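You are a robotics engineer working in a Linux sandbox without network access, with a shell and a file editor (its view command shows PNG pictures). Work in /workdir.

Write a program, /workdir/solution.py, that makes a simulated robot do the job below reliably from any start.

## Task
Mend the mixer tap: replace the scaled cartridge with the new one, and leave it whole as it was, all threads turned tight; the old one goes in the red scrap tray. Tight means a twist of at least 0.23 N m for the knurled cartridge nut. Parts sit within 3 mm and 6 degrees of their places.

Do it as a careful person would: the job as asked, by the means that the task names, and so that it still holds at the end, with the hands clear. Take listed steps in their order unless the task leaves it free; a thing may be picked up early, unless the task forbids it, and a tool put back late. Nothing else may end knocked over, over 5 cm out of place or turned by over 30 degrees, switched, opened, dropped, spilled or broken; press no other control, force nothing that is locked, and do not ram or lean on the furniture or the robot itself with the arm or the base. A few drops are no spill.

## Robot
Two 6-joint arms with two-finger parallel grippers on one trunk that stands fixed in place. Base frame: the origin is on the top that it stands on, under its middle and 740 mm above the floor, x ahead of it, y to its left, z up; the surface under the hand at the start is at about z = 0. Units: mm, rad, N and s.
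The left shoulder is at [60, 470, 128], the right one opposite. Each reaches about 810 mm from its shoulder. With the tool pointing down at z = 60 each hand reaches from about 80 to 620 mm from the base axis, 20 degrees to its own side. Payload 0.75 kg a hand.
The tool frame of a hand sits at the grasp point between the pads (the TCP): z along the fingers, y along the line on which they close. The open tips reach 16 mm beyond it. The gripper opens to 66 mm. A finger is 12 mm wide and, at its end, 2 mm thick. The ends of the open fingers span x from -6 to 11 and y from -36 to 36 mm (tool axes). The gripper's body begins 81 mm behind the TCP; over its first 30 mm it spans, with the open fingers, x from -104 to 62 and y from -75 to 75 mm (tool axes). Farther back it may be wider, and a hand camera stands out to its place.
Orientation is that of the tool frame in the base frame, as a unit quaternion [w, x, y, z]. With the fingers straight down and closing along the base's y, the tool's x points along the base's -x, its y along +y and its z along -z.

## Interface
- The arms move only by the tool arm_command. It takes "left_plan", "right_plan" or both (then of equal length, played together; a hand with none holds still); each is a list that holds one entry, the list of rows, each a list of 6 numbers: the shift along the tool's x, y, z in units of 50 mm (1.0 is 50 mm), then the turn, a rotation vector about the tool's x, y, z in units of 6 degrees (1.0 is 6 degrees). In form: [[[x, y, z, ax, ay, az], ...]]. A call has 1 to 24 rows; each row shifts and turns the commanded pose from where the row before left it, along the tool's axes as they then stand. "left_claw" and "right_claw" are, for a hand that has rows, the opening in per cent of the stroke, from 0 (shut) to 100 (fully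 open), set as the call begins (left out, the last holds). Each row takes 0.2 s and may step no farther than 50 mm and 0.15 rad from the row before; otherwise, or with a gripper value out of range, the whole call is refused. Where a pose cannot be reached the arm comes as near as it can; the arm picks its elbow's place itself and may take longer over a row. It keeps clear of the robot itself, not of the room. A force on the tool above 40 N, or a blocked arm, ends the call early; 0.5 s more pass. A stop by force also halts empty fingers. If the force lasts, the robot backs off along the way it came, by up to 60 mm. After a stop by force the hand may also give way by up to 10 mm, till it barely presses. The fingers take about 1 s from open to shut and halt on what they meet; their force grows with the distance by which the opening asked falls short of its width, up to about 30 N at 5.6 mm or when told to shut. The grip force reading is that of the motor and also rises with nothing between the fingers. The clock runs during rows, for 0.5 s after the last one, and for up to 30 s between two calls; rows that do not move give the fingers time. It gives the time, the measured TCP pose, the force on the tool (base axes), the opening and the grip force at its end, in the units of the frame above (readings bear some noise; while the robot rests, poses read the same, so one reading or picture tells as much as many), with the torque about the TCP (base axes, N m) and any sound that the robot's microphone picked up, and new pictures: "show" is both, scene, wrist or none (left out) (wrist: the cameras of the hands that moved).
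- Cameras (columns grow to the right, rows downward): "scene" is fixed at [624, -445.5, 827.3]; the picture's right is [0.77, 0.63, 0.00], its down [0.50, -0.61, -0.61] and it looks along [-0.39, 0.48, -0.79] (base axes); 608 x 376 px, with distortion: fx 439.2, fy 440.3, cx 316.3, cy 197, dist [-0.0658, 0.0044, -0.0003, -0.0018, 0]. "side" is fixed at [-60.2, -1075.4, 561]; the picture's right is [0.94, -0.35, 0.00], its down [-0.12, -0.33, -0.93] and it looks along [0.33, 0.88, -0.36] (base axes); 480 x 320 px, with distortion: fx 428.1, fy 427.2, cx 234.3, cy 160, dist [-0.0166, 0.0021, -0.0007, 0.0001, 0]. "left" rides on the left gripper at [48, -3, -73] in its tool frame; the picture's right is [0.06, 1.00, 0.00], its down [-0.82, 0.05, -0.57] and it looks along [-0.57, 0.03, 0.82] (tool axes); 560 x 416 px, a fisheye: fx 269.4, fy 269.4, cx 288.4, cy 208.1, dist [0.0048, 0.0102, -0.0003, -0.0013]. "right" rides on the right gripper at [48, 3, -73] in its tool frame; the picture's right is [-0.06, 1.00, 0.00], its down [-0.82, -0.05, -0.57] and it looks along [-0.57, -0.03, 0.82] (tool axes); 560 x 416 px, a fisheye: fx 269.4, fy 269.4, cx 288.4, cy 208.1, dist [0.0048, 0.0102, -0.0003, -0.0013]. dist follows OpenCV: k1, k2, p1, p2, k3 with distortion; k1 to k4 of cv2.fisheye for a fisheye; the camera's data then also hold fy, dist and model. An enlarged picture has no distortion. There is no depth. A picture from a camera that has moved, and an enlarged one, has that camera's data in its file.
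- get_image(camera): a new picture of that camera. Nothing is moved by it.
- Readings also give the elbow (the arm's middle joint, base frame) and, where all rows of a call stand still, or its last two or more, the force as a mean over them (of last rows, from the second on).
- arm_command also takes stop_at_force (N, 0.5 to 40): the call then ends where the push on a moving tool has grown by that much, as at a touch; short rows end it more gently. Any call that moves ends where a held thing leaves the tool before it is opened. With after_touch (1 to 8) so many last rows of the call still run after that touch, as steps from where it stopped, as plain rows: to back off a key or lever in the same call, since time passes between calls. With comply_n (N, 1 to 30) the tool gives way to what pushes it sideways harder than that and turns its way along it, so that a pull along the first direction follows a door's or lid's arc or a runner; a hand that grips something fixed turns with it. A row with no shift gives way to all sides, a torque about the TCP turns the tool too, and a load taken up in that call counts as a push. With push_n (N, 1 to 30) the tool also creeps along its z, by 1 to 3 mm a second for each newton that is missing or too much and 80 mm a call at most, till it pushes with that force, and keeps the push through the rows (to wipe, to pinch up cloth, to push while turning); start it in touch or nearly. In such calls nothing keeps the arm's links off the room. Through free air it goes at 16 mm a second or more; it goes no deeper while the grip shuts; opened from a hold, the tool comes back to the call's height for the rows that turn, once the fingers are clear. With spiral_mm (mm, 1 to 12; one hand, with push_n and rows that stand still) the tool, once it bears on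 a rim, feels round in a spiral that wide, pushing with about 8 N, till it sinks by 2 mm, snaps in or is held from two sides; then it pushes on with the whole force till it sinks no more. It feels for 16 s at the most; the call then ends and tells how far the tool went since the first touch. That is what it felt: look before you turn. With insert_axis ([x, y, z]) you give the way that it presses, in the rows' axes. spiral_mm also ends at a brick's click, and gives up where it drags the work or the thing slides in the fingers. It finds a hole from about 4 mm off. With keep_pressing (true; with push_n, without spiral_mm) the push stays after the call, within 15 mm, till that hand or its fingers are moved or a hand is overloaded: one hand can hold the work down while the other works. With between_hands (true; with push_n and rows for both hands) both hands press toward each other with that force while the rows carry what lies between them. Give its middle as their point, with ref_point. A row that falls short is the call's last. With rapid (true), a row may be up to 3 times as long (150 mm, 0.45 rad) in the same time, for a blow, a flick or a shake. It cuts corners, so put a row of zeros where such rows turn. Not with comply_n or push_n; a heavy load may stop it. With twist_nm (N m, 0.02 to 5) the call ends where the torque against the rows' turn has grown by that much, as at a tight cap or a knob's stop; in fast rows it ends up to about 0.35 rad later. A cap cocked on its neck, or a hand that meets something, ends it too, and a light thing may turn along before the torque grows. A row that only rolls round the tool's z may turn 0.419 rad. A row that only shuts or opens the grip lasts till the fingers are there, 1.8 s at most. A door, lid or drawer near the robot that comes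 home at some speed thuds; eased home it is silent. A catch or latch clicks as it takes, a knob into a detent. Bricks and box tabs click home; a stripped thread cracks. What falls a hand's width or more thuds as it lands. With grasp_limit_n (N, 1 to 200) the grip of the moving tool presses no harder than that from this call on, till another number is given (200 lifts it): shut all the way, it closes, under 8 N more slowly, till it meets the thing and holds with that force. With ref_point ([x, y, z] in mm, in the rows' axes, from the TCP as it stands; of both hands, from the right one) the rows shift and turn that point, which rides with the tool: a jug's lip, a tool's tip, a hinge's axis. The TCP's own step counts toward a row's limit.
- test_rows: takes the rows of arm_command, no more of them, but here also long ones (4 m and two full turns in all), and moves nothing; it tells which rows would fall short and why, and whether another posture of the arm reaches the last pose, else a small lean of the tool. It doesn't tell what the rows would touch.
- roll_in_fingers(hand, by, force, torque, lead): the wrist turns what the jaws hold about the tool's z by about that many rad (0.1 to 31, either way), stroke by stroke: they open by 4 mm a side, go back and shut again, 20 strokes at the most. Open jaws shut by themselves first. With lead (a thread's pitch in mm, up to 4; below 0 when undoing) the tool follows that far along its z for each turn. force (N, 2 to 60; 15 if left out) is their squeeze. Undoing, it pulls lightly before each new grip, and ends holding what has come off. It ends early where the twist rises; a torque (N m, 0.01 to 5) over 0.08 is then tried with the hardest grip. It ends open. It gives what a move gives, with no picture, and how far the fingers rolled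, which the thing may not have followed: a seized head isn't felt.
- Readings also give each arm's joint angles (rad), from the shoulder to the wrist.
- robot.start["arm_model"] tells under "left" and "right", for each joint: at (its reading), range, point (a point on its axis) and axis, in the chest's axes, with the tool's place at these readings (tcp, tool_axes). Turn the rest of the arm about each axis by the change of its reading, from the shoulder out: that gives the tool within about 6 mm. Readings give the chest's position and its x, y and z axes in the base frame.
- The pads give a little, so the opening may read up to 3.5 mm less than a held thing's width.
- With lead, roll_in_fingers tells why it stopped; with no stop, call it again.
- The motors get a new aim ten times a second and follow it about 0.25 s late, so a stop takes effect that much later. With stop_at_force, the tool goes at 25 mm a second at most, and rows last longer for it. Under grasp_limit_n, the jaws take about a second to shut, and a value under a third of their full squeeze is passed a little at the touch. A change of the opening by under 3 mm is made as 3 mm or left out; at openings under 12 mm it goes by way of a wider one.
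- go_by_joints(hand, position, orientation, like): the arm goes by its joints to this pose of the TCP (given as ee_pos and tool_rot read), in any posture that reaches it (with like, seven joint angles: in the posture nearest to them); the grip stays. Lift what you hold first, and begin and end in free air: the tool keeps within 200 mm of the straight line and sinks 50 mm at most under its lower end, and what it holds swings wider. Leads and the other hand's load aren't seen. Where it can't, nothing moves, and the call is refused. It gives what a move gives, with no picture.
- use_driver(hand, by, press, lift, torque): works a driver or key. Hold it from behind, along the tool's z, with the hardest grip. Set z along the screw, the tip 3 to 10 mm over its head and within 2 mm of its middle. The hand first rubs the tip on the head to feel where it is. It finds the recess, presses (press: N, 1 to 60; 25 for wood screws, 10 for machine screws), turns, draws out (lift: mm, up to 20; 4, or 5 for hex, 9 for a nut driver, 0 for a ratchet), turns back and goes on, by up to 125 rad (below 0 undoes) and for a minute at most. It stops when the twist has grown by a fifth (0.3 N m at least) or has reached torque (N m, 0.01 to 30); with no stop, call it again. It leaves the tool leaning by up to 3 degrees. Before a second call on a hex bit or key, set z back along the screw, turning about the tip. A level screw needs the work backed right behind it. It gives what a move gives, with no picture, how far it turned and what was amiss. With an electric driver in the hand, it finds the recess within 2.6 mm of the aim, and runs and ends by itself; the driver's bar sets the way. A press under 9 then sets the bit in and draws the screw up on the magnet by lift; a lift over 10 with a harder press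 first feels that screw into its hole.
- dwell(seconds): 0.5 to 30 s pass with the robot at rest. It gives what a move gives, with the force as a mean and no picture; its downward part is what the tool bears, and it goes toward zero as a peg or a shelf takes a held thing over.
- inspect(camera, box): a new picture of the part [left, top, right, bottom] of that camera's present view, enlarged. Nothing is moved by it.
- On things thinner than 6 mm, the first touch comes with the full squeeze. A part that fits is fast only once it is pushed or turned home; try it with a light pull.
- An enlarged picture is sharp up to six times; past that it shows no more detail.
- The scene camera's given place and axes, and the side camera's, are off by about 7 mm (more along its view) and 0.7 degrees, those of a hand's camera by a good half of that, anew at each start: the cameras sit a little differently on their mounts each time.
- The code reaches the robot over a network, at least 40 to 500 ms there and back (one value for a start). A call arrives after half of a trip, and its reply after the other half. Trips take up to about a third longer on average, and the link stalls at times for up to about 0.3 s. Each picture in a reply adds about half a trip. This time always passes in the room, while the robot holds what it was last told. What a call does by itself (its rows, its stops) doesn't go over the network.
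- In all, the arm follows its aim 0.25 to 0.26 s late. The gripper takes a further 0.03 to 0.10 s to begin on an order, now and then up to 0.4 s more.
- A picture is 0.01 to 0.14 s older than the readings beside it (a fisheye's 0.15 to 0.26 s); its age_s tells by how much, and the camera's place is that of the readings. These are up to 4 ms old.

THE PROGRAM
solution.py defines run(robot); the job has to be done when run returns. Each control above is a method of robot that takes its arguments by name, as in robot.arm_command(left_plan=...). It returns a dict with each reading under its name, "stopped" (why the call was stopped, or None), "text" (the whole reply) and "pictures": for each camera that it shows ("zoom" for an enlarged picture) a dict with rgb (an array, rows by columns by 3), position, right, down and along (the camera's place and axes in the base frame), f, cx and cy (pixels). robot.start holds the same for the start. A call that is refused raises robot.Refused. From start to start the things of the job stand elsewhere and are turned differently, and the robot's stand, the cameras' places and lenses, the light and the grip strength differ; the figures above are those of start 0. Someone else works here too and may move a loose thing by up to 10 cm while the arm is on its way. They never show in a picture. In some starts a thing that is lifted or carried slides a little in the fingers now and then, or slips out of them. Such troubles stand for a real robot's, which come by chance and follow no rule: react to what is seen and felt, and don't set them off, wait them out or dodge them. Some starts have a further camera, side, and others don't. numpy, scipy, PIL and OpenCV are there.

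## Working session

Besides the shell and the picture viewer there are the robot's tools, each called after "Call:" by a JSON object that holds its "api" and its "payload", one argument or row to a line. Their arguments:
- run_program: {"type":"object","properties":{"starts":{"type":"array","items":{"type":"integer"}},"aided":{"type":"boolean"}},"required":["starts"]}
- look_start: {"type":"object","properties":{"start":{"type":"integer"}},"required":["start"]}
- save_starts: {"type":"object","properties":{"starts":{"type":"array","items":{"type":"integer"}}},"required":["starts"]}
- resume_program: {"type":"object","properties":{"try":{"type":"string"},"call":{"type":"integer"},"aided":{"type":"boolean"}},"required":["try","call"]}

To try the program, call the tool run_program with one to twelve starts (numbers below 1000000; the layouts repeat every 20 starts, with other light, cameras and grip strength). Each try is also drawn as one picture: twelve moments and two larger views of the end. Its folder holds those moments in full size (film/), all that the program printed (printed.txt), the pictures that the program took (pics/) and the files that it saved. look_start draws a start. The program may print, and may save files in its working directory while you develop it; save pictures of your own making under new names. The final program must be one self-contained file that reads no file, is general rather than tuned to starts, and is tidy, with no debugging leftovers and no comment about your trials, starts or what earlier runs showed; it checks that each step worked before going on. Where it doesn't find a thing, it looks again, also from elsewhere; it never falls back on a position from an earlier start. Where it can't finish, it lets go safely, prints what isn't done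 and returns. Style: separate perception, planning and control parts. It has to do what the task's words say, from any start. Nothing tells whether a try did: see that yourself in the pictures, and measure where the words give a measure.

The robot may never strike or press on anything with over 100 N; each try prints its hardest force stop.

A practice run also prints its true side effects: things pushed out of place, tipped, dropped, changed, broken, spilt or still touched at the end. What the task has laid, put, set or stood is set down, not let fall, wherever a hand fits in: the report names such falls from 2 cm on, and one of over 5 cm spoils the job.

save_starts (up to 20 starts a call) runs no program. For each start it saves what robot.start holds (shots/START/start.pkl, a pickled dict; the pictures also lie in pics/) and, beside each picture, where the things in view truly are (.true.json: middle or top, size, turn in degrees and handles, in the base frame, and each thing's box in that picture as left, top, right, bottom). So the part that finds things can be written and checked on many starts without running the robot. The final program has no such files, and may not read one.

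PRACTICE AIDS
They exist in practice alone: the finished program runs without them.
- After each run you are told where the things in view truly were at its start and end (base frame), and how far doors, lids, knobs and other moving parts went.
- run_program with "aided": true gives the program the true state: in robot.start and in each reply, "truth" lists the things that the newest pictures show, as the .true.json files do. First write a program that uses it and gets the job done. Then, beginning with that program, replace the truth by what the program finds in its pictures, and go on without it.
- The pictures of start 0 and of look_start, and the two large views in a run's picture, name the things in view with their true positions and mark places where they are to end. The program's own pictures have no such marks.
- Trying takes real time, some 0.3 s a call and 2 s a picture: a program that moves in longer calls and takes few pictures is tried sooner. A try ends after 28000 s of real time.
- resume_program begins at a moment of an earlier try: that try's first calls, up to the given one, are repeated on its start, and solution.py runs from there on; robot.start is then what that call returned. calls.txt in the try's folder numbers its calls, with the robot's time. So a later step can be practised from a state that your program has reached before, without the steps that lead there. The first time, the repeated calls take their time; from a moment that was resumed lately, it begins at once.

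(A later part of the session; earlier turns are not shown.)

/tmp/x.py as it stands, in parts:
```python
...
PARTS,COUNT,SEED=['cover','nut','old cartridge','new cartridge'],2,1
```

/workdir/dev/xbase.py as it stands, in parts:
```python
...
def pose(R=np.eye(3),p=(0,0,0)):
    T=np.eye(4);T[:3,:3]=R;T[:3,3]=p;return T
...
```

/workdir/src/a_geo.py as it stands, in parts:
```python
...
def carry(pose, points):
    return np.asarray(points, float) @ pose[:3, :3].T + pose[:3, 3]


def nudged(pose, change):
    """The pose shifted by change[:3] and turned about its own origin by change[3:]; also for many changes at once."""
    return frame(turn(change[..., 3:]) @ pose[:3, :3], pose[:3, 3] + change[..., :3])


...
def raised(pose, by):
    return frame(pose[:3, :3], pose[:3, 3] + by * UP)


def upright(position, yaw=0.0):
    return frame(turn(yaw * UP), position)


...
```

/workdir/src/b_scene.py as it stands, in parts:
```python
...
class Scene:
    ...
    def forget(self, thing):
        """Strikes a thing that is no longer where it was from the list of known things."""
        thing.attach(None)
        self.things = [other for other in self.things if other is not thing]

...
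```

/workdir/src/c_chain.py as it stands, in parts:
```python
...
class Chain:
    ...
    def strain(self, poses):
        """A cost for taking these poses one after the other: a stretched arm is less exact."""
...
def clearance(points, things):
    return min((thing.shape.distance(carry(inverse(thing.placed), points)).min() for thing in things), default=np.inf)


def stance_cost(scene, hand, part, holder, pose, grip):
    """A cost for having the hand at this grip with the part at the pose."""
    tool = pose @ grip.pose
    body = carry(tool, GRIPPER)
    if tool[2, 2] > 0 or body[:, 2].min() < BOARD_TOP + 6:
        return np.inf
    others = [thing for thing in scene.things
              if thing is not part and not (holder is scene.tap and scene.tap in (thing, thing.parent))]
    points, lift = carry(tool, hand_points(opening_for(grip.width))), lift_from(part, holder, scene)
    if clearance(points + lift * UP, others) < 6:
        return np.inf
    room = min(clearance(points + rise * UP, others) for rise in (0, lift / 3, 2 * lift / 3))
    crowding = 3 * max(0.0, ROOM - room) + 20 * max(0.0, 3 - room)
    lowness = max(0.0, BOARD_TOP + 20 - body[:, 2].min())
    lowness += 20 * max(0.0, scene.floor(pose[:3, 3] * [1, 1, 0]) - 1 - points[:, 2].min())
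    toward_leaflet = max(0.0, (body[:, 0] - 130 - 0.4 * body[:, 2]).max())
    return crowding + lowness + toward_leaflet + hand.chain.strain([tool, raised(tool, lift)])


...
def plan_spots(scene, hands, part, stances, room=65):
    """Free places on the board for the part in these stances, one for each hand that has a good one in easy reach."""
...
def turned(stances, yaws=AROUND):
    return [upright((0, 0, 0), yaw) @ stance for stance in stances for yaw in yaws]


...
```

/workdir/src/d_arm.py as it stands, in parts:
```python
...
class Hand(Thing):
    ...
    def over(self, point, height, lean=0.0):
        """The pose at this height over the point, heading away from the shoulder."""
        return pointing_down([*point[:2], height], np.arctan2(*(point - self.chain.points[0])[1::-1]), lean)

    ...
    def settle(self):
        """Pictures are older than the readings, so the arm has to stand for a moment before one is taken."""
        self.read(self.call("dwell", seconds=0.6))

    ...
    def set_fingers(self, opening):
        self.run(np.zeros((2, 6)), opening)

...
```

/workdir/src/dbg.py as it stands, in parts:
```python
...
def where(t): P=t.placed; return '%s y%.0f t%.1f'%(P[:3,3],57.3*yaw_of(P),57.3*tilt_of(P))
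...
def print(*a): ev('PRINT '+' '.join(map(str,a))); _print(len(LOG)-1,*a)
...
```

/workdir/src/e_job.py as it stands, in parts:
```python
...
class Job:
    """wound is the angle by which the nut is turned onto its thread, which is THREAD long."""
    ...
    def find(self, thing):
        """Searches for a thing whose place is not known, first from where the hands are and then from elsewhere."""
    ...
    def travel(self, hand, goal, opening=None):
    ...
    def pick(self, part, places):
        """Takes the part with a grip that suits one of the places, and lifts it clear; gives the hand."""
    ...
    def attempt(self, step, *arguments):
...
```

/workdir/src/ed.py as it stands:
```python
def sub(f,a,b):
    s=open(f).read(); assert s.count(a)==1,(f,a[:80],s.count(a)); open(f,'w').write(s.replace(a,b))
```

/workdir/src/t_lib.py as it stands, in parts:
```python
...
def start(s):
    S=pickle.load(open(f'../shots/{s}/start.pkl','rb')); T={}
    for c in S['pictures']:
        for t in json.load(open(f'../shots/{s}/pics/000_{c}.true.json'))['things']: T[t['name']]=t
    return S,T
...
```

```bash
cd /workdir/src; cat d_arm.py dbg.py mk.sh mx.sh; cat t23.py x6.py
```

```text
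# ----------------------------------------------------------------------------------------------------------------------
# Control: the hands
# ----------------------------------------------------------------------------------------------------------------------

class Hand(Thing):
    """One arm with its gripper and camera. Its pose is the true one: the readings, corrected by what the camera saw."""

    PLAY = np.array([1.2, 11.0, 3.0, 2.0, 2.5, 1.2]) * 1e-3
    STIFFNESS = np.array([100, 240, 170, 50, 150, 12]) * 1e3

    def __init__(self, robot, side, base, reply):
        super().__init__(side + " hand", Shape())
        self.robot, self.side, self.base = robot, side, base
        self.nominal, self.chain = Chain(robot.start, side, base), Chain(robot.start, side, base)
        self.normal, self.evidence = np.diag(np.r_[np.full(6, 0.03), np.full(3, 15)] ** -2), np.zeros(9)
        self.slack, self.load, self.parked, self.heard = np.zeros(6), None, False, ""
        self.read(reply)
        self.lens = View(reply["pictures"][side])
        self.camera = Thing("camera", Shape(), base @ self.lens.pose)
        self.camera.attach(self)

    def call(self, control, **arguments):
        try:
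            return getattr(self.robot, control)(**arguments)
        except self.robot.Refused as refusal:
            raise Trouble(f"a call was refused: {refusal}")

    def read(self, reply):
        w, x, y, z = reply[self.side + "_tool_rot"]
        tool = self.base @ frame(Rotation.from_quat([x, y, z, w]).as_matrix(), reply[self.side + "_ee_pos"])
        joints = np.array(reply[self.side + "_joint angles"])[self.chain.moving]
        pose, jacobian = self.nominal.forward(joints)
        self.joints = joints + np.linalg.solve(jacobian, gap(tool, pose))
        self.pose = self.chain.forward(self.joints)[0]
        self.opening, self.wrist = reply[self.side + "_opening"], self.chain.spin * self.joints[5]
        self.push, self.twist = reply[self.side + "_contact_force"][2], reply[self.side + "_wrist_torque"][2]
        self.heard += str(reply.get("heard") or "")

    def learn(self, fully):
        """Takes the present pose, as a picture gave it, for right. A full view also tells of the joints' offsets."""
        if fully:
            pose, jacobian = self.nominal.forward(self.joints)
            weights = np.repeat([1.0, 250.0], 3)
            slope = np.c_[jacobian, np.eye(6, 3)] * weights[:, None]
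            self.normal += slope.T @ slope
            self.evidence += slope.T @ (gap(self.pose, pose) * weights)
            self.chain.offsets = np.linalg.solve(self.normal, self.evidence)[:6]
        self.chain.rest = np.zeros(6)
        self.chain.rest = gap(self.pose, self.chain.forward(self.joints)[0])

    def over(self, point, height, lean=0.0):
        """The pose at this height over the point, heading away from the shoulder."""
        return pointing_down([*point[:2], height], np.arctan2(*(point - self.chain.points[0])[1::-1]), lean)

    def outline(self):
        """Points on the outside of the hand and round what it holds."""
        points = hand_points(self.opening)
        if self.load:
            corners = [self.load.footprint + height * UP for height in (0, self.load.height)]
            points = np.concatenate([points, carry(self.load.pose, np.concatenate(corners))])
        return points

    def view(self, picture):
        view = View(picture)
        for outline in finger_outlines(self.opening):
            view.cover(carry(inverse(self.camera.pose), loop(outline, 3)[None, :, 0]), 0.012)
        return view

    def settle(self):
        """Pictures are older than the readings, so the arm has to stand for a moment before one is taken."""
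        self.read(self.call("dwell", seconds=0.6))

    def wide_view(self):
        return self.view(self.call("get_image", camera=self.side)["pictures"][self.side])

    def close_view(self, point, radius):
        seen_at = carry(inverse(self.camera.placed), point)
        half = min(130, self.lens.focal[0] * radius / np.linalg.norm(seen_at))
        middle = np.clip(self.lens.project(seen_at), half, self.lens.size - half)
        box = [int(value) for value in np.r_[middle - half, middle + half]]
        return self.view(self.call("inspect", camera=self.side, box=box)["pictures"]["zoom"])

    def run(self, rows, opening=None, **options):
        """Runs rows given in mm and rad; gives the reason if the call was stopped."""
        rows = (np.array(rows) / np.repeat([50, np.radians(6)], 3)).tolist()
        if opening is not None:
            options[self.side + "_claw"] = float(100 * opening / 66)
        reply = self.call("arm_command", **{self.side + "_plan": [rows]}, **options)
        self.read(reply)
        if reply["stopped"] or "push_n" in options:
            self.slack[:] = 0
        if self.load and self.opening < self.load.width - 4:
            raise Trouble(f"the {self.load.name} slipped out of the fingers")
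        return reply["stopped"]

    def set_fingers(self, opening):
        self.run(np.zeros((2, 6)), opening)

    def roll(self, angle, pace, **options):
        """Turns the last joint alone, counterclockwise as seen from above; gives the reason if it was stopped."""
        count = int(np.ceil(abs(angle) / pace))
        rows = grid(about_z=np.full(count, -angle / max(count, 1)))
        for first in range(0, count, 24):
            stopped = self.run(rows[first:first + 24], **options)
            if stopped:
                return stopped

    def _slack_after(self, travel, slack):
        """Friction leaves each joint behind its aim, by the slack, on the side from which it came."""
        ahead = np.sign(travel) * np.maximum(self.PLAY, np.sign(travel) * slack)
        return np.where(np.abs(travel) > 3e-4, ahead, slack)

    def _aim_at(self, aims, opening=None, **options):
        """Leads the joints' aims through these angles; tells if it was stopped."""
        poses = [self.nominal.forward(aim)[0] for aim in [self.joints + self.slack, *aims]]
        moves = [inverse(before) @ after for before, after in zip(poses, poses[1:])]
        stopped = self.run([np.r_[move[:3, 3], turn_of(move[:3, :3])] for move in moves], opening, **options)
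        if not stopped:
            self.slack = aims[-1] - self.joints
        return stopped

    def bear(self, force):
        """Sets the joints' aims off from where they stand, so that the hand bears straight up with this force."""
        torques = force * self.chain.forward(self.joints)[1][2]
        last = self.joints + self.slack
        aim = self.joints + torques / self.STIFFNESS + np.tanh(torques / 500) * self.PLAY
        return self._aim_at(np.linspace(last, aim, 3 + int(np.abs(aim - last).sum() / 0.04))[1:])

    def tug(self, by):
        """One brisk pull straight up; the inertia of what the load is stuck on keeps that in its place."""
        lift = self.chain.forward(self.joints)[1][2]
        give = lift / self.STIFFNESS
        self._aim_at([self.joints + self.slack + by * give / (lift @ give)], rapid=True)

    def follow(self, path, opening=None):
        """Moves through these joint angles, taking up the slack of joints that turn back; tells if it was stopped."""
        for first in range(0, len(path), 24):
            start = joints = self.joints
            slack, aims = self.slack, []
            for goal in path[first:first + 24]:
                slack, joints = self._slack_after(goal - joints, slack), goal
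                aims.append(joints + slack)
            stopped = self._aim_at(aims, opening)
            if stopped:
                return stopped
            moved = np.abs(self.joints - start) > 1.5e-3
            self.slack = np.where(moved, np.sign(slack) * self.PLAY, self.slack).clip(-2 * self.PLAY, 2 * self.PLAY)

    def trim(self, change, point):
        """The joints' travel for a small change at the point, and the rise that it gives.

        A joint that has to turn back lands less surely, and is left alone if the others can do its work.
        """
        tolerance = np.array([0.3, 0.3, 1.5, 0.015, 0.015, 0.015])
        jacobian = self.chain.forward(self.joints)[1]
        jacobian[:3] += np.cross(jacobian[3:].T, point - self.pose[:3, 3]).T
        slope, wanted, options = jacobian / tolerance[:, None], change / tolerance, []
        for used in itertools.product((0, 1), repeat=6):
            part = slope * used
            travel = np.linalg.solve(part.T @ part + 100 * np.eye(6), part.T @ wanted)
            doubt = 0.12 * self.PLAY * used + 0.25 * np.abs(self._slack_after(travel, self.slack) - self.slack)
            options.append((np.sum((part @ travel - wanted) ** 2) + np.sum((slope * doubt) ** 2), tuple(travel)))
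        travel = np.array(min(options)[1])
        return travel, jacobian[2] @ travel

    def creep(self, goal, pace, tolerance=np.inf, force=13.0):
        """Brings the hand, or what it holds, up or down to the goal, keeping it in line; tells whether it got there.

        It gives up, and eases off, when the hand stays behind its aim against this force.
        """
        thing, owed, spare = self.load or self, 0.0, 3
        way = np.sign(goal[2, 3] - thing.placed[2, 3])
        while owed < 2 or (-way * self.push < force and owed < 2.5 * force):
            change, height = gap(goal, thing.placed), thing.placed[2, 3]
            if change[2] * way < 1.5:
                spare, overshot = spare - 1, change[2] * way < -2.5 - tolerance
                if spare < 0 or np.hypot(*change[:2]) < tolerance and not overshot:
                    return True
                way = -way if overshot else way
            change[2] = way * np.clip(change[2] * way, 0, pace)
            travel, rise = self.trim(change, thing.placed[:3, 3])
            if self.follow(np.linspace(self.joints, self.joints + travel, 3 + int(np.abs(travel).sum() / 0.08))[1:]):
                return False
            asked, gained = max(rise * way, 0.5), max((thing.placed[2, 3] - height) * way, 0)
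            owed = 0.0 if gained > 0.6 * asked and -way * self.push < 10 else max(0.0, owed + asked - gained)
        self.run(np.tile(np.r_[-way * owed / 4 * self.pose[2, :3], 0, 0, 0], (4, 1)))
        self.slack[:] = 0
        return False

    def press(self, force, **options):
        """Pushes straight down with this force."""
        return self.run(np.zeros((8, 6)), push_n=force, insert_axis=(-self.pose[2, :3]).tolist(), **options)


import pickle, time, traceback, functools
np.set_printoptions(precision=1,suppress=True,linewidth=220)
LOG=[]; EV=[]; DEPTH=[0]; JOB=[None]; T0=time.time()
def pack(r):
    r=dict(r)
    if r.get('pictures'): r['pictures']={c:dict(p,rgb=cv2.imencode('.png',np.asarray(p['rgb']))[1]) for c,p in r['pictures'].items()}
    return r
def state():
    j=JOB[0]
    if j is None: return None
    s=j.scene; S={t.name:(t.pose.copy(),t.parent and t.parent.name) for t in s.things}
    for h in j.hands: S[h.name]=(h.pose.copy(),h.camera.pose,h.opening)
    return S
class Spy:
    def __init__(s,robot): s._r=robot; s.start=robot.start; s.Refused=robot.Refused; LOG.append(('start',{},pack(robot.start),None))
    def __getattr__(s,name):
        def f(**k):
            st=state(); r=getattr(s._r,name)(**k); LOG.append((name,k,pack(r),st))
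            x=extra(r) if name=='arm_command' else []
            if x: ev('  !! '+' | '.join(x)[:260])
            return r
        return f
def extra(r): return [l for l in r['text'].split('\n') if l and not l.startswith(('stops so far','left_','right_','chest','clock','left joints','right joints','truth','head pan'))]
def ev(t): EV.append((len(LOG)-1,'  '*DEPTH[0]+t,state()))
def short(a):
    if isinstance(a,Thing): return a.name
    if isinstance(a,np.ndarray) and a.shape==(4,4): return '%s'%a[:3,3]
    if isinstance(a,Grip): return 'w%.0f z%s'%(a.width,a.pose[:3,2])
    if isinstance(a,(list,tuple,np.ndarray,View,Scene,Job)): return ''
    return '%.3g'%a if isinstance(a,float) else str(a)
def where(t): P=t.placed; return '%s y%.0f t%.1f'%(P[:3,3],57.3*yaw_of(P),57.3*tilt_of(P))
def trace(cls,name,after=None,head=True):
    f=getattr(cls,name)
    @functools.wraps(f)
    def g(self,*a,**k):
        t=name+'('+','.join(x for x in map(short,a) if x)+')'
        if head: ev(t); DEPTH[0]+=1
        try: r=f(self,*a,**k)
        finally: DEPTH[0]-=head
        if after: ev(('= ' if head else t+' ')+after(self,r,*a,**k))
        return r
    setattr(cls,name,g)
for n in 'survey pick insert move approach unscrew tighten grip_nut press_home recover stand_up seek seek_on_tap'.split():
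    if hasattr(Job,n): trace(Job,n)
trace(Job,'travel',lambda s,r,h,g,*a,**k:'miss %s q %s'%(gap(g,h.pose)*[1,1,1,57,57,57],np.array2string(h.joints,precision=2)),False)
trace(Hand,'set_fingers',lambda s,r,*a:'-> %.1f at %s'%(s.opening,s.pose[:3,3]),False)
trace(Hand,'press',lambda s,r,*a,**k:'%s %s'%(k,where(s.load or s)),False)
trace(Hand,'roll',lambda s,r,*a,**k:'q6 %.3f Tz %.2f at %s'%(s.joints[5],s.twist,s.pose[:3,3]),False)
trace(Hand,'bear',lambda s,r,*a:'%s F%.0f'%(s.pose[:3,3],s.push),False)
trace(Hand,'tug',lambda s,r,*a:'%s'%(s.pose[:3,3]),False)
trace(Scene,'follow_tap',lambda s,r,*a:where(s.tap))
trace(Scene,'recognise',lambda s,r,c,v,t,p:'%s %s'%(p,r),False)
_measure=Scene.measure
def measure(s,c,v,t,*a,**k):
    p=t.pose; r=_measure(s,c,v,t,*a,**k); ev('measure %s %.2f %s d%s'%(t.name,r,where(t),gap(t.pose,p)*[1,1,1,57,57,57])+(' inhand %s'%carry(t.pose,t.holds[0].pose[:3,3]) if isinstance(t.parent,Hand) else '')); return r
Scene.measure=measure
_locate=Scene.locate
def locate(s,c,v,*a,**k):
    p=c.parent.pose; r=_locate(s,c,v,*a,**k); ev('locate %s b %.2f/%d t %.2f/%d d%s tap %s %.1f'%('W' if v[0].fisheye else 'z',*r[s.board],*r[s.tap],gap(c.parent.pose,p)*[1,1,1,57,57,57],s.tap.pose[:2,3],57.3*yaw_of(s.tap.pose))); return r
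Scene.locate=locate
_creep,_follow,TRACK=Hand.creep,Hand.follow,[]
def follow(s,*a,**k): r=_follow(s,*a,**k); TRACK.append(((s.load or s).placed,s.push)); return r
def creep(s,goal,*a,**k):
    TRACK[:]=[((s.load or s).placed,s.push)]; r='exc'
    try: r=_creep(s,goal,*a,**k); return r
    finally: ev('creep %s %s: '%(goal[:3,3],r)+' '.join('%.1f/%.0f/%.1f%s'%(np.hypot(*g[:2]),-g[2],57*np.linalg.norm(g[3:]),'[F%.0f]'%f if abs(f)>9 else '') for g,f in((gap(goal,p),f) for p,f in TRACK)))
Hand.creep,Hand.follow=creep,follow
_init=Job.__init__
def init(s,robot): _init(s,robot); JOB[0]=s
Job.__init__=init
_print=print
def print(*a): ev('PRINT '+' '.join(map(str,a))); _print(len(LOG)-1,*a)
_run=run
def run(robot):
    try: _run(Spy(robot))
    except Exception: print(traceback.format_exc()[-1500:])
    finally:
        open('trace.txt','w').write('\n'.join('%d %s'%e[:2] for e in EV)+'\n'); pickle.dump((LOG,EV),open('log.pkl','wb'))
        _print('calls',len(LOG),'pics',sum(1 for l in LOG if l[2].get('pictures')),'clock',[l[2]['clock'] for l in LOG if 'clock' in l[2]][-1],'real %.0f cpu %.0f'%(time.time()-T0,time.process_time()))
cd /workdir/src; cat a_geo.py b_see.py b_shapes.py b_scene.py c_chain.py d_arm.py e_job.py $@ > ../solution.py; python3 -c "import ast;ast.parse(open('../solution.py').read())"
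# mx.sh "parts" count seed
cd /workdir/src; (cat dbg.py x6.py; echo "PARTS,COUNT,SEED=$1,$2,$3") > /tmp/x.py; sh mk.sh /tmp/x.py
from t_lib import *
from multiprocessing import Pool
# planning for a fallen lever at random poses
CASES=[('39_91',420),('39_88',420),('39_84',420),('39_86',420),('44_97',410),('44_99',440)]
def one(seed):
    rng=np.random.default_rng(seed); n,i=CASES[seed%6]; R=Run(n); J=job_at(R,i); sc=J.scene
    for h in J.hands: h.load=None
    p=sc.lever; sc.forget(p); sc.cover.parent,sc.cover.pose=sc.tap,upright(107*UP)
    st=(p.inverted*2+p.lying)[seed%4]
    while True:
        xy=rng.uniform([-130,-30],[120,280]); p.pose=upright([*xy,9],rng.uniform(0,6.3))@st
        if clearance(carry(p.pose,[[x,0,11] for x in (0,-30,-60)]),sc.things)>20: break
    sc.things.append(p); out=f'{seed} t{57.3*tilt_of(p.pose):.0f} {xy.round()} '; t0=time.process_time()
    for k in range(5):
        if tilt_of(p.pose)<1.4: break
        places=plan_stand_up(sc,J.hands,p,70+30*k)
        pose=resting(p); plan=plan_grip(sc,J.hands,p,pose,places)
        if plan is None: out+='NONE %d'%len(places); continue
        h,g=plan; c=stance_cost(sc,h,p,None,pose,g); c2,(ho,po)=plan_place(sc,h,p,g,places); p.pose=ho.placed@po
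        out+=f'| {h.side[0]} w{g.width} {180-57.3*tilt_of(pose@g.pose):.0f}>{180-57.3*tilt_of(p.pose@g.pose):.0f}deg c{c:.0f}+{c2:.0f} -> t{57.3*tilt_of(p.pose):.0f} {p.pose[:2,3].round()}'
    return out+f' cpu {time.process_time()-t0:.0f}'
if __name__=='__main__':
    for o in Pool(2).imap(one,range(int(sys.argv[1]),int(sys.argv[2]))): print(o,flush=True)

NAMES={'lever':'mixer lever','cover':'cartridge cover','nut':'knurled cartridge nut','old cartridge':'scaled cartridge','new cartridge':'new cartridge'}
DROP={}; CARRY=[None]
_bring=Job.bring_over
def bring(s,hand,places):
    if 'rng' not in DROP:
        rng=DROP['rng']=np.random.default_rng(int(abs(s.robot.start['left_ee_pos'][0])*100)+SEED); DROP['todo']={n:int(rng.integers(0,2)) if 'cart' not in n else 0 for n in rng.choice(PARTS,COUNT,replace=False)}
    n=hand.load.name
    if n in DROP['todo']:
        DROP['todo'][n]-=1
        if DROP['todo'][n]==-1: CARRY[0]=hand
    try: return _bring(s,hand,places)
    finally: CARRY[0]=None
Job.bring_over=bring
_call=Hand.call
def call(s,control,**k):
    if control=='arm_command' and CARRY[0] is s:
        CARRY[0]=None; p=s.side+'_plan'; rows=k[p][0]; n=max(1,int(len(rows)*DROP['rng'].uniform(.15,.85)))
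        _call(s,control,**{p:[rows[:n]]}); _call(s,control,**{p:[[[0]*6]*3],s.side+'_claw':min(100,(s.load.width+20)/.66)})
        r=_call(s,control,**{p:[[[0]*6]*8],s.side+'_claw':0}); t=[x for x in s.robot.get_image(camera='scene').get('truth',[]) if x['name']==NAMES[s.load.name]]
        print('DROP',s.load.name,*([carry(s.base,t[0]['centre']).round(),'tilt',t[0]['tilt']] if t else ['?']))
        return dict(r,stopped='left')
    return _call(s,control,**k)
Hand.call=call
```

```bash
cd /workdir/src; cat t_lib.py; ls ../runs | sed 's/_start.*//' | uniq -c | tr '\n' ' '; ls ../runs/046_start115; sed -n 25,48p ../runs/046_start115/calls.txt | cut -c1-200; cat ../runs/046_start115/printed.txt | cut -c1-300 | head -40
```

```text
import sys,pickle,json,time,glob; sys.path.insert(0,'../dev')
exec(''.join(open('/workdir/src/'+f).read() for f in('a_geo.py','b_see.py','b_shapes.py','b_scene.py','c_chain.py','d_arm.py','e_job.py')))
from mont import mont
np.set_printoptions(precision=2,suppress=True,linewidth=200)
def overlay(pic,camera,targets,things,scale=1,gamma=.8,view=None):
    v=view or View(pic); im=cv2.resize(np.clip(255*(pic['rgb']/255)**gamma,0,255).astype(np.uint8),None,fx=scale,fy=scale,interpolation=cv2.INTER_CUBIC)
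    for t in targets:
        for e,_ in visible_edges(t,camera,things):
            uv=v.project(carry(inverse(camera.placed)@t.placed,e[:,0]))
            for u in uv[v.shows(uv)]: cv2.circle(im,tuple(np.round(((u+.5)*scale-.5)*8).astype(int).tolist()),9,(0,255,0),-1,cv2.LINE_AA,3)
    return im
def start(s):
    S=pickle.load(open(f'../shots/{s}/start.pkl','rb')); T={}
    for c in S['pictures']:
        for t in json.load(open(f'../shots/{s}/pics/000_{c}.true.json'))['things']: T[t['name']]=t
    return S,T
def rpose(r,h): w,x,y,z=r[h+'_tool_rot']; return frame(Rotation.from_quat([x,y,z,w]).as_matrix(),r[h+'_ee_pos'])
class Run:
    def __init__(s,name):
        a,b=(name.split('_')+['*'])[:2]; s.dir=sorted(glob.glob(f'/workdir/runs/{int(a):03d}_start{b}'))[0]
        s.LOG,s.EV=pickle.load(open(s.dir+'/log.pkl','rb'))
    def pic(s,i):
        c,p=list(s.LOG[i][2]['pictures'].items())[0]; return s.LOG[i][1].get('camera',c),dict(p,rgb=cv2.imdecode(p['rgb'],1))
    def state(s,i,after=True):
        """scene + camera as known after (or before) the work on picture i"""
        if after:
            j=i
            while j+1<len(s.LOG) and s.LOG[j+1][0]=='inspect' and s.LOG[j][0]=='get_image': j+=1
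            E=[e for e in s.EV if e[0]==j and e[1].strip().startswith(('measure','locate'))]; S=E[-1][2] if E else s.LOG[i][3]
        else: S=s.LOG[i][3]
        sc=Scene(); N={t.name:t for t in vars(sc).values() if isinstance(t,Thing)}; cams={}
        for h in('left','right'):
            H=N[h+' hand']=Thing(h+' hand',Shape(),S[h+' hand'][0]); H.opening=S[h+' hand'][2]; cams[h]=Thing('camera',Shape(),S[h+' hand'][1],H)
        sc.things=[N[n] for n in S if not n.endswith('hand')]
        for t in sc.things: t.pose,t.parent=S[t.name][0],N.get(S[t.name][1])
        sc.N=N
        return sc,cams[s.LOG[i][1]['camera']]
    def view(s,i,cam):
        v=View(s.pic(i)[1])
        for o in finger_outlines(cam.parent.opening): v.cover(carry(inverse(cam.pose),loop(o,3)[None,:,0]),0.012)
        return v
    def show(s,i,w=600,raw=False):
        sc,cam=s.state(i); p=s.pic(i)[1]
        return overlay(p,cam,[] if raw else sc.things,sc.things,w/p['rgb'].shape[1],view=s.view(i,cam))
    def truth(s,i):
        return {t['name']:t for t in s.LOG[i][2].get('truth',[])}
def job_at(R,i):
    """a Job with the scene and the hands as they were before call i"""
    class Rb: Refused=RuntimeError
    rb=Rb(); st=dict(R.LOG[0][2]); st['pictures']={c:dict(p,rgb=cv2.imdecode(p['rgb'],1)) for c,p in st['pictures'].items()}; rb.start=st
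    S=R.LOG[i][3]; r=next(l[2] for l in R.LOG[i-1::-1] if 'left_ee_pos' in l[2]); J=Job(rb); sc=J.scene
    o=next(l for l in open(R.dir+'/trace.txt') if 'locate' in l); base=None
    ee=np.array(st['left_ee_pos'])+st['right_ee_pos']; S0=next(l[3] for l in R.LOG if l[3] and 'left hand' in l[3]); d=(ee-S0['left hand'][0][:3,3]-S0['right hand'][0][:3,3])/2
    base=inverse(upright([220+50*round((d[0]-220)/50),-20+50*round((d[1]+20)/50),0]))
    N={t.name:t for t in vars(sc).values() if isinstance(t,Thing)}
    for h in('left','right'):
        H=N[h+' hand']=Hand(rb,h,base,st); H.read(r); H.pose=S[h+' hand'][0]; H.learn(False); H.camera.pose=S[h+' hand'][1]; J.hands.append(H)
    sc.things=[N[n] for n in S if not n.endswith('hand')]
    for t in sc.things: t.pose,t.parent=S[t.name][0],N.get(S[t.name][1])
    return J
      1 002       1 003       1 004       1 006       1 007       1 008       1 009       1 010       2 011       2 012       1 013       1 014       1 015       1 016       1 017       1 018       1 019       1 020       1 021       1 022       4 023       4 024       4 025       4 026       8 027       4 028      10 029       3 030       4 031      12 032      10 033      12 034      12 035      12 039       1 040       1 041       1 042       8 043      12 044       8 045      12 046       4 047 calls.txt
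film
film.png
pics
printed.txt
solution.py
25 50.8 s dwell
26 51.0 s inspect
27 52.5 s arm_command
28 53.7 s arm_command
29 54.9 s arm_command
30 56.0 s arm_command
31 58.1 s arm_command
32 59.2 s arm_command
33 60.2 s arm_command
34 61.3 s arm_command
35 62.7 s arm_command
36 63.8 s arm_command
37 65.0 s arm_command
38 68.4 s arm_command
39 69.9 s arm_command
40 71.3 s dwell
41 71.5 s get_image
42 72.2 s inspect
43 84.3 s arm_command
44 85.2 s arm_command
45 86.6 s dwell
46 86.8 s get_image
47 87.2 s inspect
48 89.0 s arm_command
Trouble: the lever slipped out of the fingers
Giving up: the lever has fallen over, and no grip can turn it back. Not done: putting the lever on, pressing the lever home
```

```bash
cd /workdir/src; cat b_see.py; cat rep.py tt.sh sh.py
```

```text
# ----------------------------------------------------------------------------------------------------------------------
# Perception: pictures, shapes, and fitting the shapes' edges to the pictures
# ----------------------------------------------------------------------------------------------------------------------

class View:
    """One picture with its lens. Points are given in the camera's frame."""

    def __init__(self, picture):
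        self.rgb = cv2.GaussianBlur(np.asarray(picture["rgb"], np.float32), (0, 0), 0.8)
        axes = np.array([picture["right"], picture["down"], picture["along"]]).T
        self.pose = frame(Rotation.from_matrix(axes).as_matrix(), picture["position"])
        self.focal = np.array([picture["f"], picture.get("fy", picture["f"])])
        self.centre = np.array([picture["cx"], picture["cy"]])
        self.fisheye = picture.get("model") == "fisheye"
        self.dist = np.asarray(picture.get("dist", np.zeros(5)), float)
        self.size = np.array(self.rgb.shape[1::-1])
        self.usable = np.zeros(self.rgb.shape[:2], np.float32)
        self.usable[3:-3, 3:-3] = 1
        if self.fisheye:
            rows, columns = np.indices(self.usable.shape)
            self.usable[np.hypot(columns - self.centre[0], rows - self.centre[1]) > 1.07 * self.focal[0]] = 0

    def project(self, points):
        radius = np.hypot(points[..., 0], points[..., 1]) + 1e-9
        angle = np.arctan2(radius, points[..., 2])
        spread = np.minimum(angle, 1.8) if self.fisheye else np.tan(np.minimum(angle, 1.2))
        k, square = self.dist, spread ** 2
        higher = square ** 3 * (k[2] + k[3] * square) if self.fisheye else 0
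        scale = spread * (1 + square * (k[0] + k[1] * square) + higher) / radius
        return points[..., :2] * scale[..., None] * self.focal + self.centre

    def sample(self, pixels, image=None):
        image = self.rgb if image is None else image
        flat = pixels.reshape(-1, 2).astype(np.float32)
        flat = np.pad(flat, ((0, 1024 - len(flat) % 1024), (0, 0))).reshape(-1, 1024, 2)
        values = cv2.remap(image, flat, None, cv2.INTER_LINEAR).reshape(-1, *image.shape[2:])
        return values[:pixels.size // 2].reshape(*pixels.shape[:-1], *image.shape[2:])

    def shows(self, pixels):
        return self.sample(pixels, self.usable) > 0.99

    def cover(self, outlines, margin):
        """Leaves what lies within the outlines, or within this angle of them, out of all measurements."""
        corners = list(np.round(self.project(outlines)).astype(np.int32))
        cv2.fillPoly(self.usable, corners, 0)
        cv2.polylines(self.usable, corners, True, 0, int(2 * margin * self.focal[0]) + 1)


# How strongly the colours on an edge's inner and outer side speak for it.

def any_step(inner, outer):
    return np.linalg.norm(outer - inner, axis=-1) / 1.7


def dark_inside(inner, outer):
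    return (outer - inner).mean(-1)


def more_of(tint):
    return lambda inner, outer: (inner - outer) @ np.float32(tint)


warm_inside, blue_inside = more_of([1, 0, -1]), more_of([-1, 0, 1])
red_inside, gold_inside = more_of([1, -1.5, 0.5]), more_of([0.3, 0.8, -1.2])


def wood_outside(inner, outer):
    return np.minimum((outer - inner)[..., 1], 3 * warm_inside(outer, inner) + 10)


# An edge is an array of points, each paired with one a little farther on. It runs clockwise round its inner side.

def line(start, end, pitch=1.5):
    start, end = np.asarray(start, float), np.asarray(end, float)
    count = max(2, round(np.linalg.norm(end - start) / pitch))
    points = start + (np.arange(count)[:, None] + 0.5) / count * (end - start)
    return np.stack([points, points + 0.05 * unit(end - start)], 1)


def loop(corners, pitch=1.5):
    return np.concatenate([line(a, b, pitch) for a, b in zip(corners, np.roll(corners, -1, 0))])


def rectangle(x0, x1, y0, y1, z, pitch=1.5):
    return loop([(x0, y0, z), (x0, y1, z), (x1, y1, z), (x1, y0, z)], pitch)


def ring(radius, z, pitch=1.5, x=0.0, y=0.0):
    angles = np.linspace(0, 2 * np.pi, round(2 * np.pi * radius / pitch), endpoint=False)[:, None] - [0, 0.002]
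    return np.stack([x + radius * np.cos(angles), y + radius * np.sin(angles), np.full_like(angles, z)], -1)


def flanks(radius, z0, z1, eye):
    """The two lines along which a cylinder's wall turns away from the eye."""
    bearing, spread = np.arctan2(eye[1], eye[0]), np.arccos(min(1, radius / np.hypot(eye[0], eye[1])))
    right, left = ([radius * np.cos(a), radius * np.sin(a)] for a in (bearing + spread, bearing - spread))
    return np.concatenate([line(right + [z1], right + [z0]), line(left + [z0], left + [z1])])


class Shape:
    """A solid of upright cylinders (radius, z0, z1) and boxes (x0, x1, y0, y1, z0, z1), with the edges to look for.

    The underside's edges count only in a view from the side or from below. The tint tells the solid from the board.
    """

    def __init__(self, cylinders=(), boxes=(), edges=(), underside=(), walls=(), tint=any_step):
        self.cylinders, self.boxes, self.walls, self.tint = cylinders, boxes, walls, tint
        self.edges, self.underside = list(edges), [(edge, any_step) for edge in underside]
        solids = np.reshape([*boxes, *((-r, r, -r, r, z0, z1) for r, z0, z1 in cylinders)] or np.zeros(6), (-1, 3, 2))
        self.middle = (solids.min((0, 2)) + solids.max((0, 2))) / 2

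    def edges_from(self, eye):
        edges = self.edges + self.underside * bool(eye[2] - 20 < 0.4 * np.hypot(eye[0], eye[1]))
        edges = [(edge if eye[2] > edge[0, 0, 2] else edge[:, ::-1], test) for edge, test in edges]
        return edges + [(flanks(radius, z0, z1, eye), test) for radius, z0, z1, test in self.walls]

    def hides(self, points, eye, margin):
        """Which points lie behind the solid, grown by the margin, as seen from the eye."""
        way = eye - points
        way[np.abs(way) < 1e-6] = 1e-6
        hidden = np.zeros(len(points), bool)
        for box in self.boxes:
            ends = (np.reshape(box, (3, 2)) + [-margin, margin] - points[..., None]) / way[..., None]
            hidden |= np.maximum(ends.min(2).max(1), 0) < np.minimum(ends.max(2).min(1), 1)
        square = (way[:, :2] ** 2).sum(1)
        nearest = -(way * points)[:, :2].sum(1) / square
        for radius, z0, z1 in self.cylinders:
            inside = (radius + margin) ** 2 - (points[:, :2] ** 2).sum(1)
            half = np.sqrt(np.maximum(nearest ** 2 + inside / square, 0))
            ends = np.sort((np.array([z0 - margin, z1 + margin]) - points[:, 2:]) / way[:, 2:])
            enters, leaves = np.maximum(nearest - half, ends[:, 0]), np.minimum(nearest + half, ends[:, 1])
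            hidden |= enters.clip(0) < leaves.clip(None, 1)
        return hidden

    def distance(self, points):
        """How far each point is from the solid."""
        flat = np.c_[np.hypot(points[:, 0], points[:, 1]), points[:, 2]]
        outside = [flat - flat.clip([0, z0], [radius, z1]) for radius, z0, z1 in self.cylinders]
        outside += [points - points.clip(box[::2], box[1::2]) for box in self.boxes]
        return np.sqrt(np.min([(way ** 2).sum(1) for way in outside], 0))


class Thing:
    """A shape at a pose in its parent's frame, or in the board's. It looks alike in sides positions about its axis."""

    def __init__(self, name, shape, pose=np.eye(4), parent=None, sides=1):
        self.name, self.shape, self.pose, self.parent, self.sides = name, shape, pose, parent, sides

    @property
    def placed(self):
        return self.pose if self.parent is None else self.parent.placed @ self.pose

    def attach(self, parent):
        """Hands the thing over to another parent, where it now is."""
        self.pose, self.parent = self.placed if parent is None else inverse(parent.placed) @ self.placed, parent


def visible_edges(thing, camera, things):
    """The thing's edges, in its own frame, without the stretches that are hidden from the camera."""
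    eye, placed = camera.placed[:3, 3], thing.placed
    edges = thing.shape.edges_from(carry(inverse(placed), eye))
    points = carry(placed, np.concatenate([edge[:, 0] for edge, _ in edges]))
    seen = np.ones(len(points), bool)
    for other in things:
        inward = inverse(other.placed)
        margin = -0.25 if other is thing or other is thing.parent else 0.0 if other.parent is thing else 1.0
        seen &= ~other.shape.hides(carry(inward, points), carry(inward, eye), margin)
    parts = np.split(seen, np.cumsum([len(edge) for edge, _ in edges])[:-1])
    return [(edge[part], test) for (edge, test), part in zip(edges, parts) if part.any()]


def across_and_along(pixels):
    along = unit(pixels[..., 1, :] - pixels[..., 0, :])
    return along[..., ::-1] * [1, -1], along


def search(camera, view, target, things, mover, changes, reach, most=70):
    """Makes that one of the changes to the mover's pose with which the target's edges stand out most; gives its score.

    The reach is the angle from an edge at which the colours on its two sides are compared.
    """
    start, edges, width = mover.pose, visible_edges(target, camera, things), max(1.5, reach * view.focal[0])
    relative = inverse(camera.placed) @ target.placed
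    mover.pose = nudged(start, changes)
    relatives = (inverse(camera.placed) @ target.placed).astype(np.float32)
    stride, scores = 1 + sum(len(edge) for edge, _ in edges) // most, np.zeros(len(changes))
    for edge, test in edges:
        across = width * across_and_along(view.project(carry(relative, edge[::stride])))[0]
        points = np.float32(edge[::stride, 0]) @ relatives[:, :3, :3].swapaxes(1, 2) + relatives[:, None, :3, 3]
        pixels = view.project(points)
        strength = test(view.sample(pixels - across), view.sample(pixels + across))
        scores += stride * ((strength / (np.abs(strength) + 25) - 0.2) * view.shows(pixels)).sum(1)
    mover.pose = mover.pose[scores.argmax()]
    return scores.max()


def find_steps(view, pixels, reach, test):
    """The three clearest steps across each point of a projected edge: where they lie, and how far to trust them."""
    across, along = across_and_along(pixels)
    offsets = np.arange(-reach - 2, reach + 2.01, 0.5)
    track = pixels[:, :1] + offsets[:, None] * across[:, None]
    colours = sum(view.sample(track + side * along[:, None]) for side in (-1.5, 0, 1.5)) / 3
    strength = np.where(view.shows(track[:, 2:-2]), test(colours[:, :-4], colours[:, 4:]), np.inf)
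    low, middle, high = (part.clip(None, 1e4) for part in (strength[:, :-2], strength[:, 1:-1], strength[:, 2:]))
    peaks = np.where((middle > low) & (middle >= high) & (middle > 4) & (middle < 1e4), middle, 0)
    exact = offsets[3:-3] + 0.25 * (high - low) / np.maximum(2 * middle - low - high, 1e-6)
    best = np.argsort(-peaks, 1)[:, :3]
    peaks = np.take_along_axis(peaks, best, 1)
    places = (pixels[:, 0] * across).sum(1)[:, None] + np.take_along_axis(exact, best, 1)
    return across, places, peaks / (peaks + 12) * np.sqrt(peaks / (peaks[:, :1] + 1e-6))


def fit(camera, views, targets, things, spreads, reaches):
    """Adjusts the poses of the things in spreads, by about that much, till the targets' edges meet the pictures.

    The reaches are the angles over which steps are sought, round by round. Gives for each target the share
    of its visible edges that was found and the number of points in that share.
    """
    movers, first = list(spreads), [thing.pose for thing in spreads]
    spread = np.concatenate([spreads[thing] for thing in movers])
    basis = np.diag(spread)[spread > 0]
    state, found = np.zeros(len(basis)), {target: (0.0, 0) for target in targets}

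    def apply(values):
        for thing, pose, change in zip(movers, first, (values @ basis).reshape(-1, 6)):
            thing.pose = nudged(pose, change)

    for reach in reaches:
        groups = []
        for target in targets:
            edges, relative = visible_edges(target, camera, things), inverse(camera.placed) @ target.placed
            for view in views:
                marks = []
                for edge, test in edges:
                    pixels = view.project(carry(relative, edge))
                    shown = view.shows(pixels[:, 0])
                    if shown.any():
                        clearest = find_steps(view, pixels[shown], max(2.5, reach * view.focal[0]), test)
                        marks.append((edge[shown, 0], *clearest))
                if marks:
                    groups.append((target, view, *map(np.concatenate, zip(*marks))))
        if not groups:
            break

        def predicted(values):
            apply(values)
            inward = inverse(camera.placed)
            return np.concatenate([(view.project(carry(inward @ target.placed, points)) * across).sum(1)
                                   for target, view, points, across, _, _ in groups])

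        places, trust = (np.concatenate([group[i] for group in groups]) for i in (4, 5))
        focal = np.concatenate([np.full(len(group[2]), group[1].focal[0]) for group in groups])
        finest = np.maximum(0.5, 0.0012 * focal)
        base, origin, rows = predicted(state), state, np.arange(len(places))
        slope = np.stack([(predicted(state + 1e-3 * step) - base) * 1e3 for step in np.eye(len(state))], 1)
        for share in np.geomspace(1 / 2, 1 / 6, 6):
            width = np.maximum(share * reach * focal, finest)
            misses = (places - (base + slope @ (state - origin))[:, None]) / width[:, None]
            weights = trust / (1 + misses ** 2) ** 2
            choice, scaled = weights.argmax(1), slope / width[:, None]
            miss, weight = misses[rows, choice], 0.3 * weights[rows, choice]
            stiffness = scaled.T @ (scaled * weight[:, None]) + np.eye(len(state))
            state = state + np.linalg.solve(stiffness, scaled.T @ (weight * miss) - state)
        apply(state)
        met = (np.abs(miss * width) < 2 * finest) & (weight > 0)
        owner = np.concatenate([np.full(len(group[2]), targets.index(group[0])) for group in groups])
        found.update({targets[i]: (met[owner == i].mean(), met[owner == i].sum()) for i in set(owner)})
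    return found

from t_lib import *
# compact report of runs: rep.py 31 [starts]
for d in sorted(glob.glob(f'/workdir/runs/{int(sys.argv[1]):03d}_start*'),key=lambda d:int(d.split('start')[1])):
    s=d.split('start')[1]
    if sys.argv[2:] and s not in sys.argv[2:]: continue
    L=open(d+'/trace.txt').read().split('\n'); print('==',s)
    tw=[l.split('Tz')[1].split()[0] for l in L if 'roll(-0.025' in l]
    for l in L:
        t=' '.join(l.split())
        if 'PRINT' in t or 'press(' in t or 'follow_tap' in t or ('!!' in t and 'heard: snap' not in t and 'heard: pop' not in t and 'torque grew' not in t): print('  ',t[:150])
    low=[(l.split()[0],l.split('measure ')[1].split('[')[0]) for l in L if 'measure ' in l and 0.4<float(l.split('[')[0].split()[-1])<0.58]
    print('   twists',' '.join(tw),'| bear',[l.split('bear(')[1].split(')')[0] for l in L if 'bear(-' in l][-1:],'| low',' '.join(a+':'+b.strip() for a,b in low))
# tt.sh run_start from to [width]
d=$(ls -d /workdir/runs/0$(echo $1 | sed 's/_/_start/')); awk -v a=$2 -v b=$3 '$1>=a && $1<=b' $d/trace.txt | grep -Ev "${5:-measure .* 0\.[0-3][0-9] \[|locate|head pan}" | tr -s ' ' | cut -c1-${4:-150}
from t_lib import *
# usage: sh.py cols width run:i,i,ir run:i ...
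cols=int(sys.argv[1]); w=int(sys.argv[2]); ims=[]; L=[]
for a in sys.argv[3:]:
    n,I=a.split(':'); R=Run(n); I=I.split(',')
    if I==['z']: I=[str(i) for i,l in enumerate(R.LOG) if l[0]=='inspect']
    ims+=[R.show(int(i.strip('r')),w,'r' in i) for i in I]; L+=[n+':'+i for i in I]
mont(ims,cols,w,labels=L)
```

```bash
cd /workdir/src; cat > x8.py <<'EOF'

# practice harness: lets the lever fall till it lands off its foot, then has it stood up again
def true_lever(s):
    t=[x for x in s.robot.get_image(camera='scene').get('truth',[]) if x['name']=='mixer lever']
    return '%s tilt %s'%(carry(s.hands[0].base,t[0]['centre']).round(),t[0].get('tilt')) if t else '?'
def drop(s,rng):
    sc=s.scene; p=sc.lever; s.find(p)
    hand=s.pick(p,plan_spots(sc,s.hands,p,turned([np.eye(4)],p.turns)))
    side=np.sign(hand.chain.points[0,1]-sc.tap.pose[1,3])
    for k in range(50):
        xy=np.array([rng.uniform(-80,50),side*rng.uniform(110,220)])
        goal=nudged(hand.over(np.r_[xy,0],rng.uniform(130,190)),np.r_[0,0,0,rng.normal(0,.25,2),rng.uniform(-1,1)])
        if clearance(np.array([[*xy,20]]),[t for t in sc.things if t is not p])>60 and hand.chain.strain([goal])<10: break
    s.travel(hand,goal); hand.load=None; sc.forget(p); p.pose=upright([*xy,9]); hand.set_fingers(66); hand.settle()
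def test(s):
    sc=s.scene; rng=np.random.default_rng(int(abs(s.robot.start['left_ee_pos'][0])*100)+SEED)
    try:
        s.attempt(s.survey); s.attempt(s.find,sc.tray); s.attempt(s.find,sc.new); n=0
        for k in range(DROPS):
            s.attempt(drop,s,rng); print('DROP',true_lever(s)); s.attempt(s.find,sc.lever); print('  found',where(sc.lever))
            if not sc.lever.stands:
                s.attempt(s.stand_up,sc.lever); print('  STOOD',true_lever(s)); n+=1
                if n>=COUNT: break
        s.attempt(s.put_on,sc.lever); s.attempt(s.press_home)
    except Fatal as e: print('FATAL',e,true_lever(s))
    s.attempt(s.withdraw)
Job.run=test
EOF
cat > my.sh <<'EOF'
# my.sh drops count seed
cd /workdir/src; (cat dbg.py x8.py; echo "DROPS,COUNT,SEED=$1,$2,$3") > /tmp/x.py; sh mk.sh /tmp/x.py
EOF
python3 - <<'EOF'
from ed import sub
sub('c_chain.py','hand.chain.strain([tool, raised(tool, lift)])','hand.chain.strain([raised(tool, lift), tool])')
EOF
cat ed.py; grep -n "strain(\[raised" c_chain.py; sh my.sh 7 2 1; python3 t23.py 0 8
```

```text
def sub(f,a,b):
    s=open(f).read(); assert s.count(a)==1,(f,a[:80],s.count(a)); open(f,'w').write(s.replace(a,b))
135:    return crowding + lowness + toward_leaflet + hand.chain.strain([raised(tool, lift), tool])
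0 t180 [-126.  222.] | l w39 3>3deg c0+0 -> t180 [-40. 220.]| l w18 39>86deg c8+9 -> t55 [-40. 200.] cpu 58
1 t180 [ -2. 265.] | l w18 39>86deg c9+8 -> t55 [-40. 200.] cpu 5
2 t90 [-107.  156.] | l w9 0>50deg c1+1 -> t40 [-40. 200.] cpu 2
3 t90 [-109.   43.] | l w9 30>53deg c8+12 -> t40 [-40. 220.] cpu 2
4 t180 [106. 129.] | l w18 39>86deg c9+10 -> t55 [-40. 200.] cpu 5
5 t180 [ 71. 220.] | l w39 3>3deg c1+1 -> t180 [-40. 200.]| l w18 39>86deg c8+8 -> t55 [-40. 200.] cpu 57
6 t90 [-36. 276.] | l w9 0>50deg c0+0 -> t40 [-40. 200.] cpu 1
7 t90 [ 26. 248.] | l w9 0>50deg c2+0 -> t40 [-40. 220.] cpu 1
```

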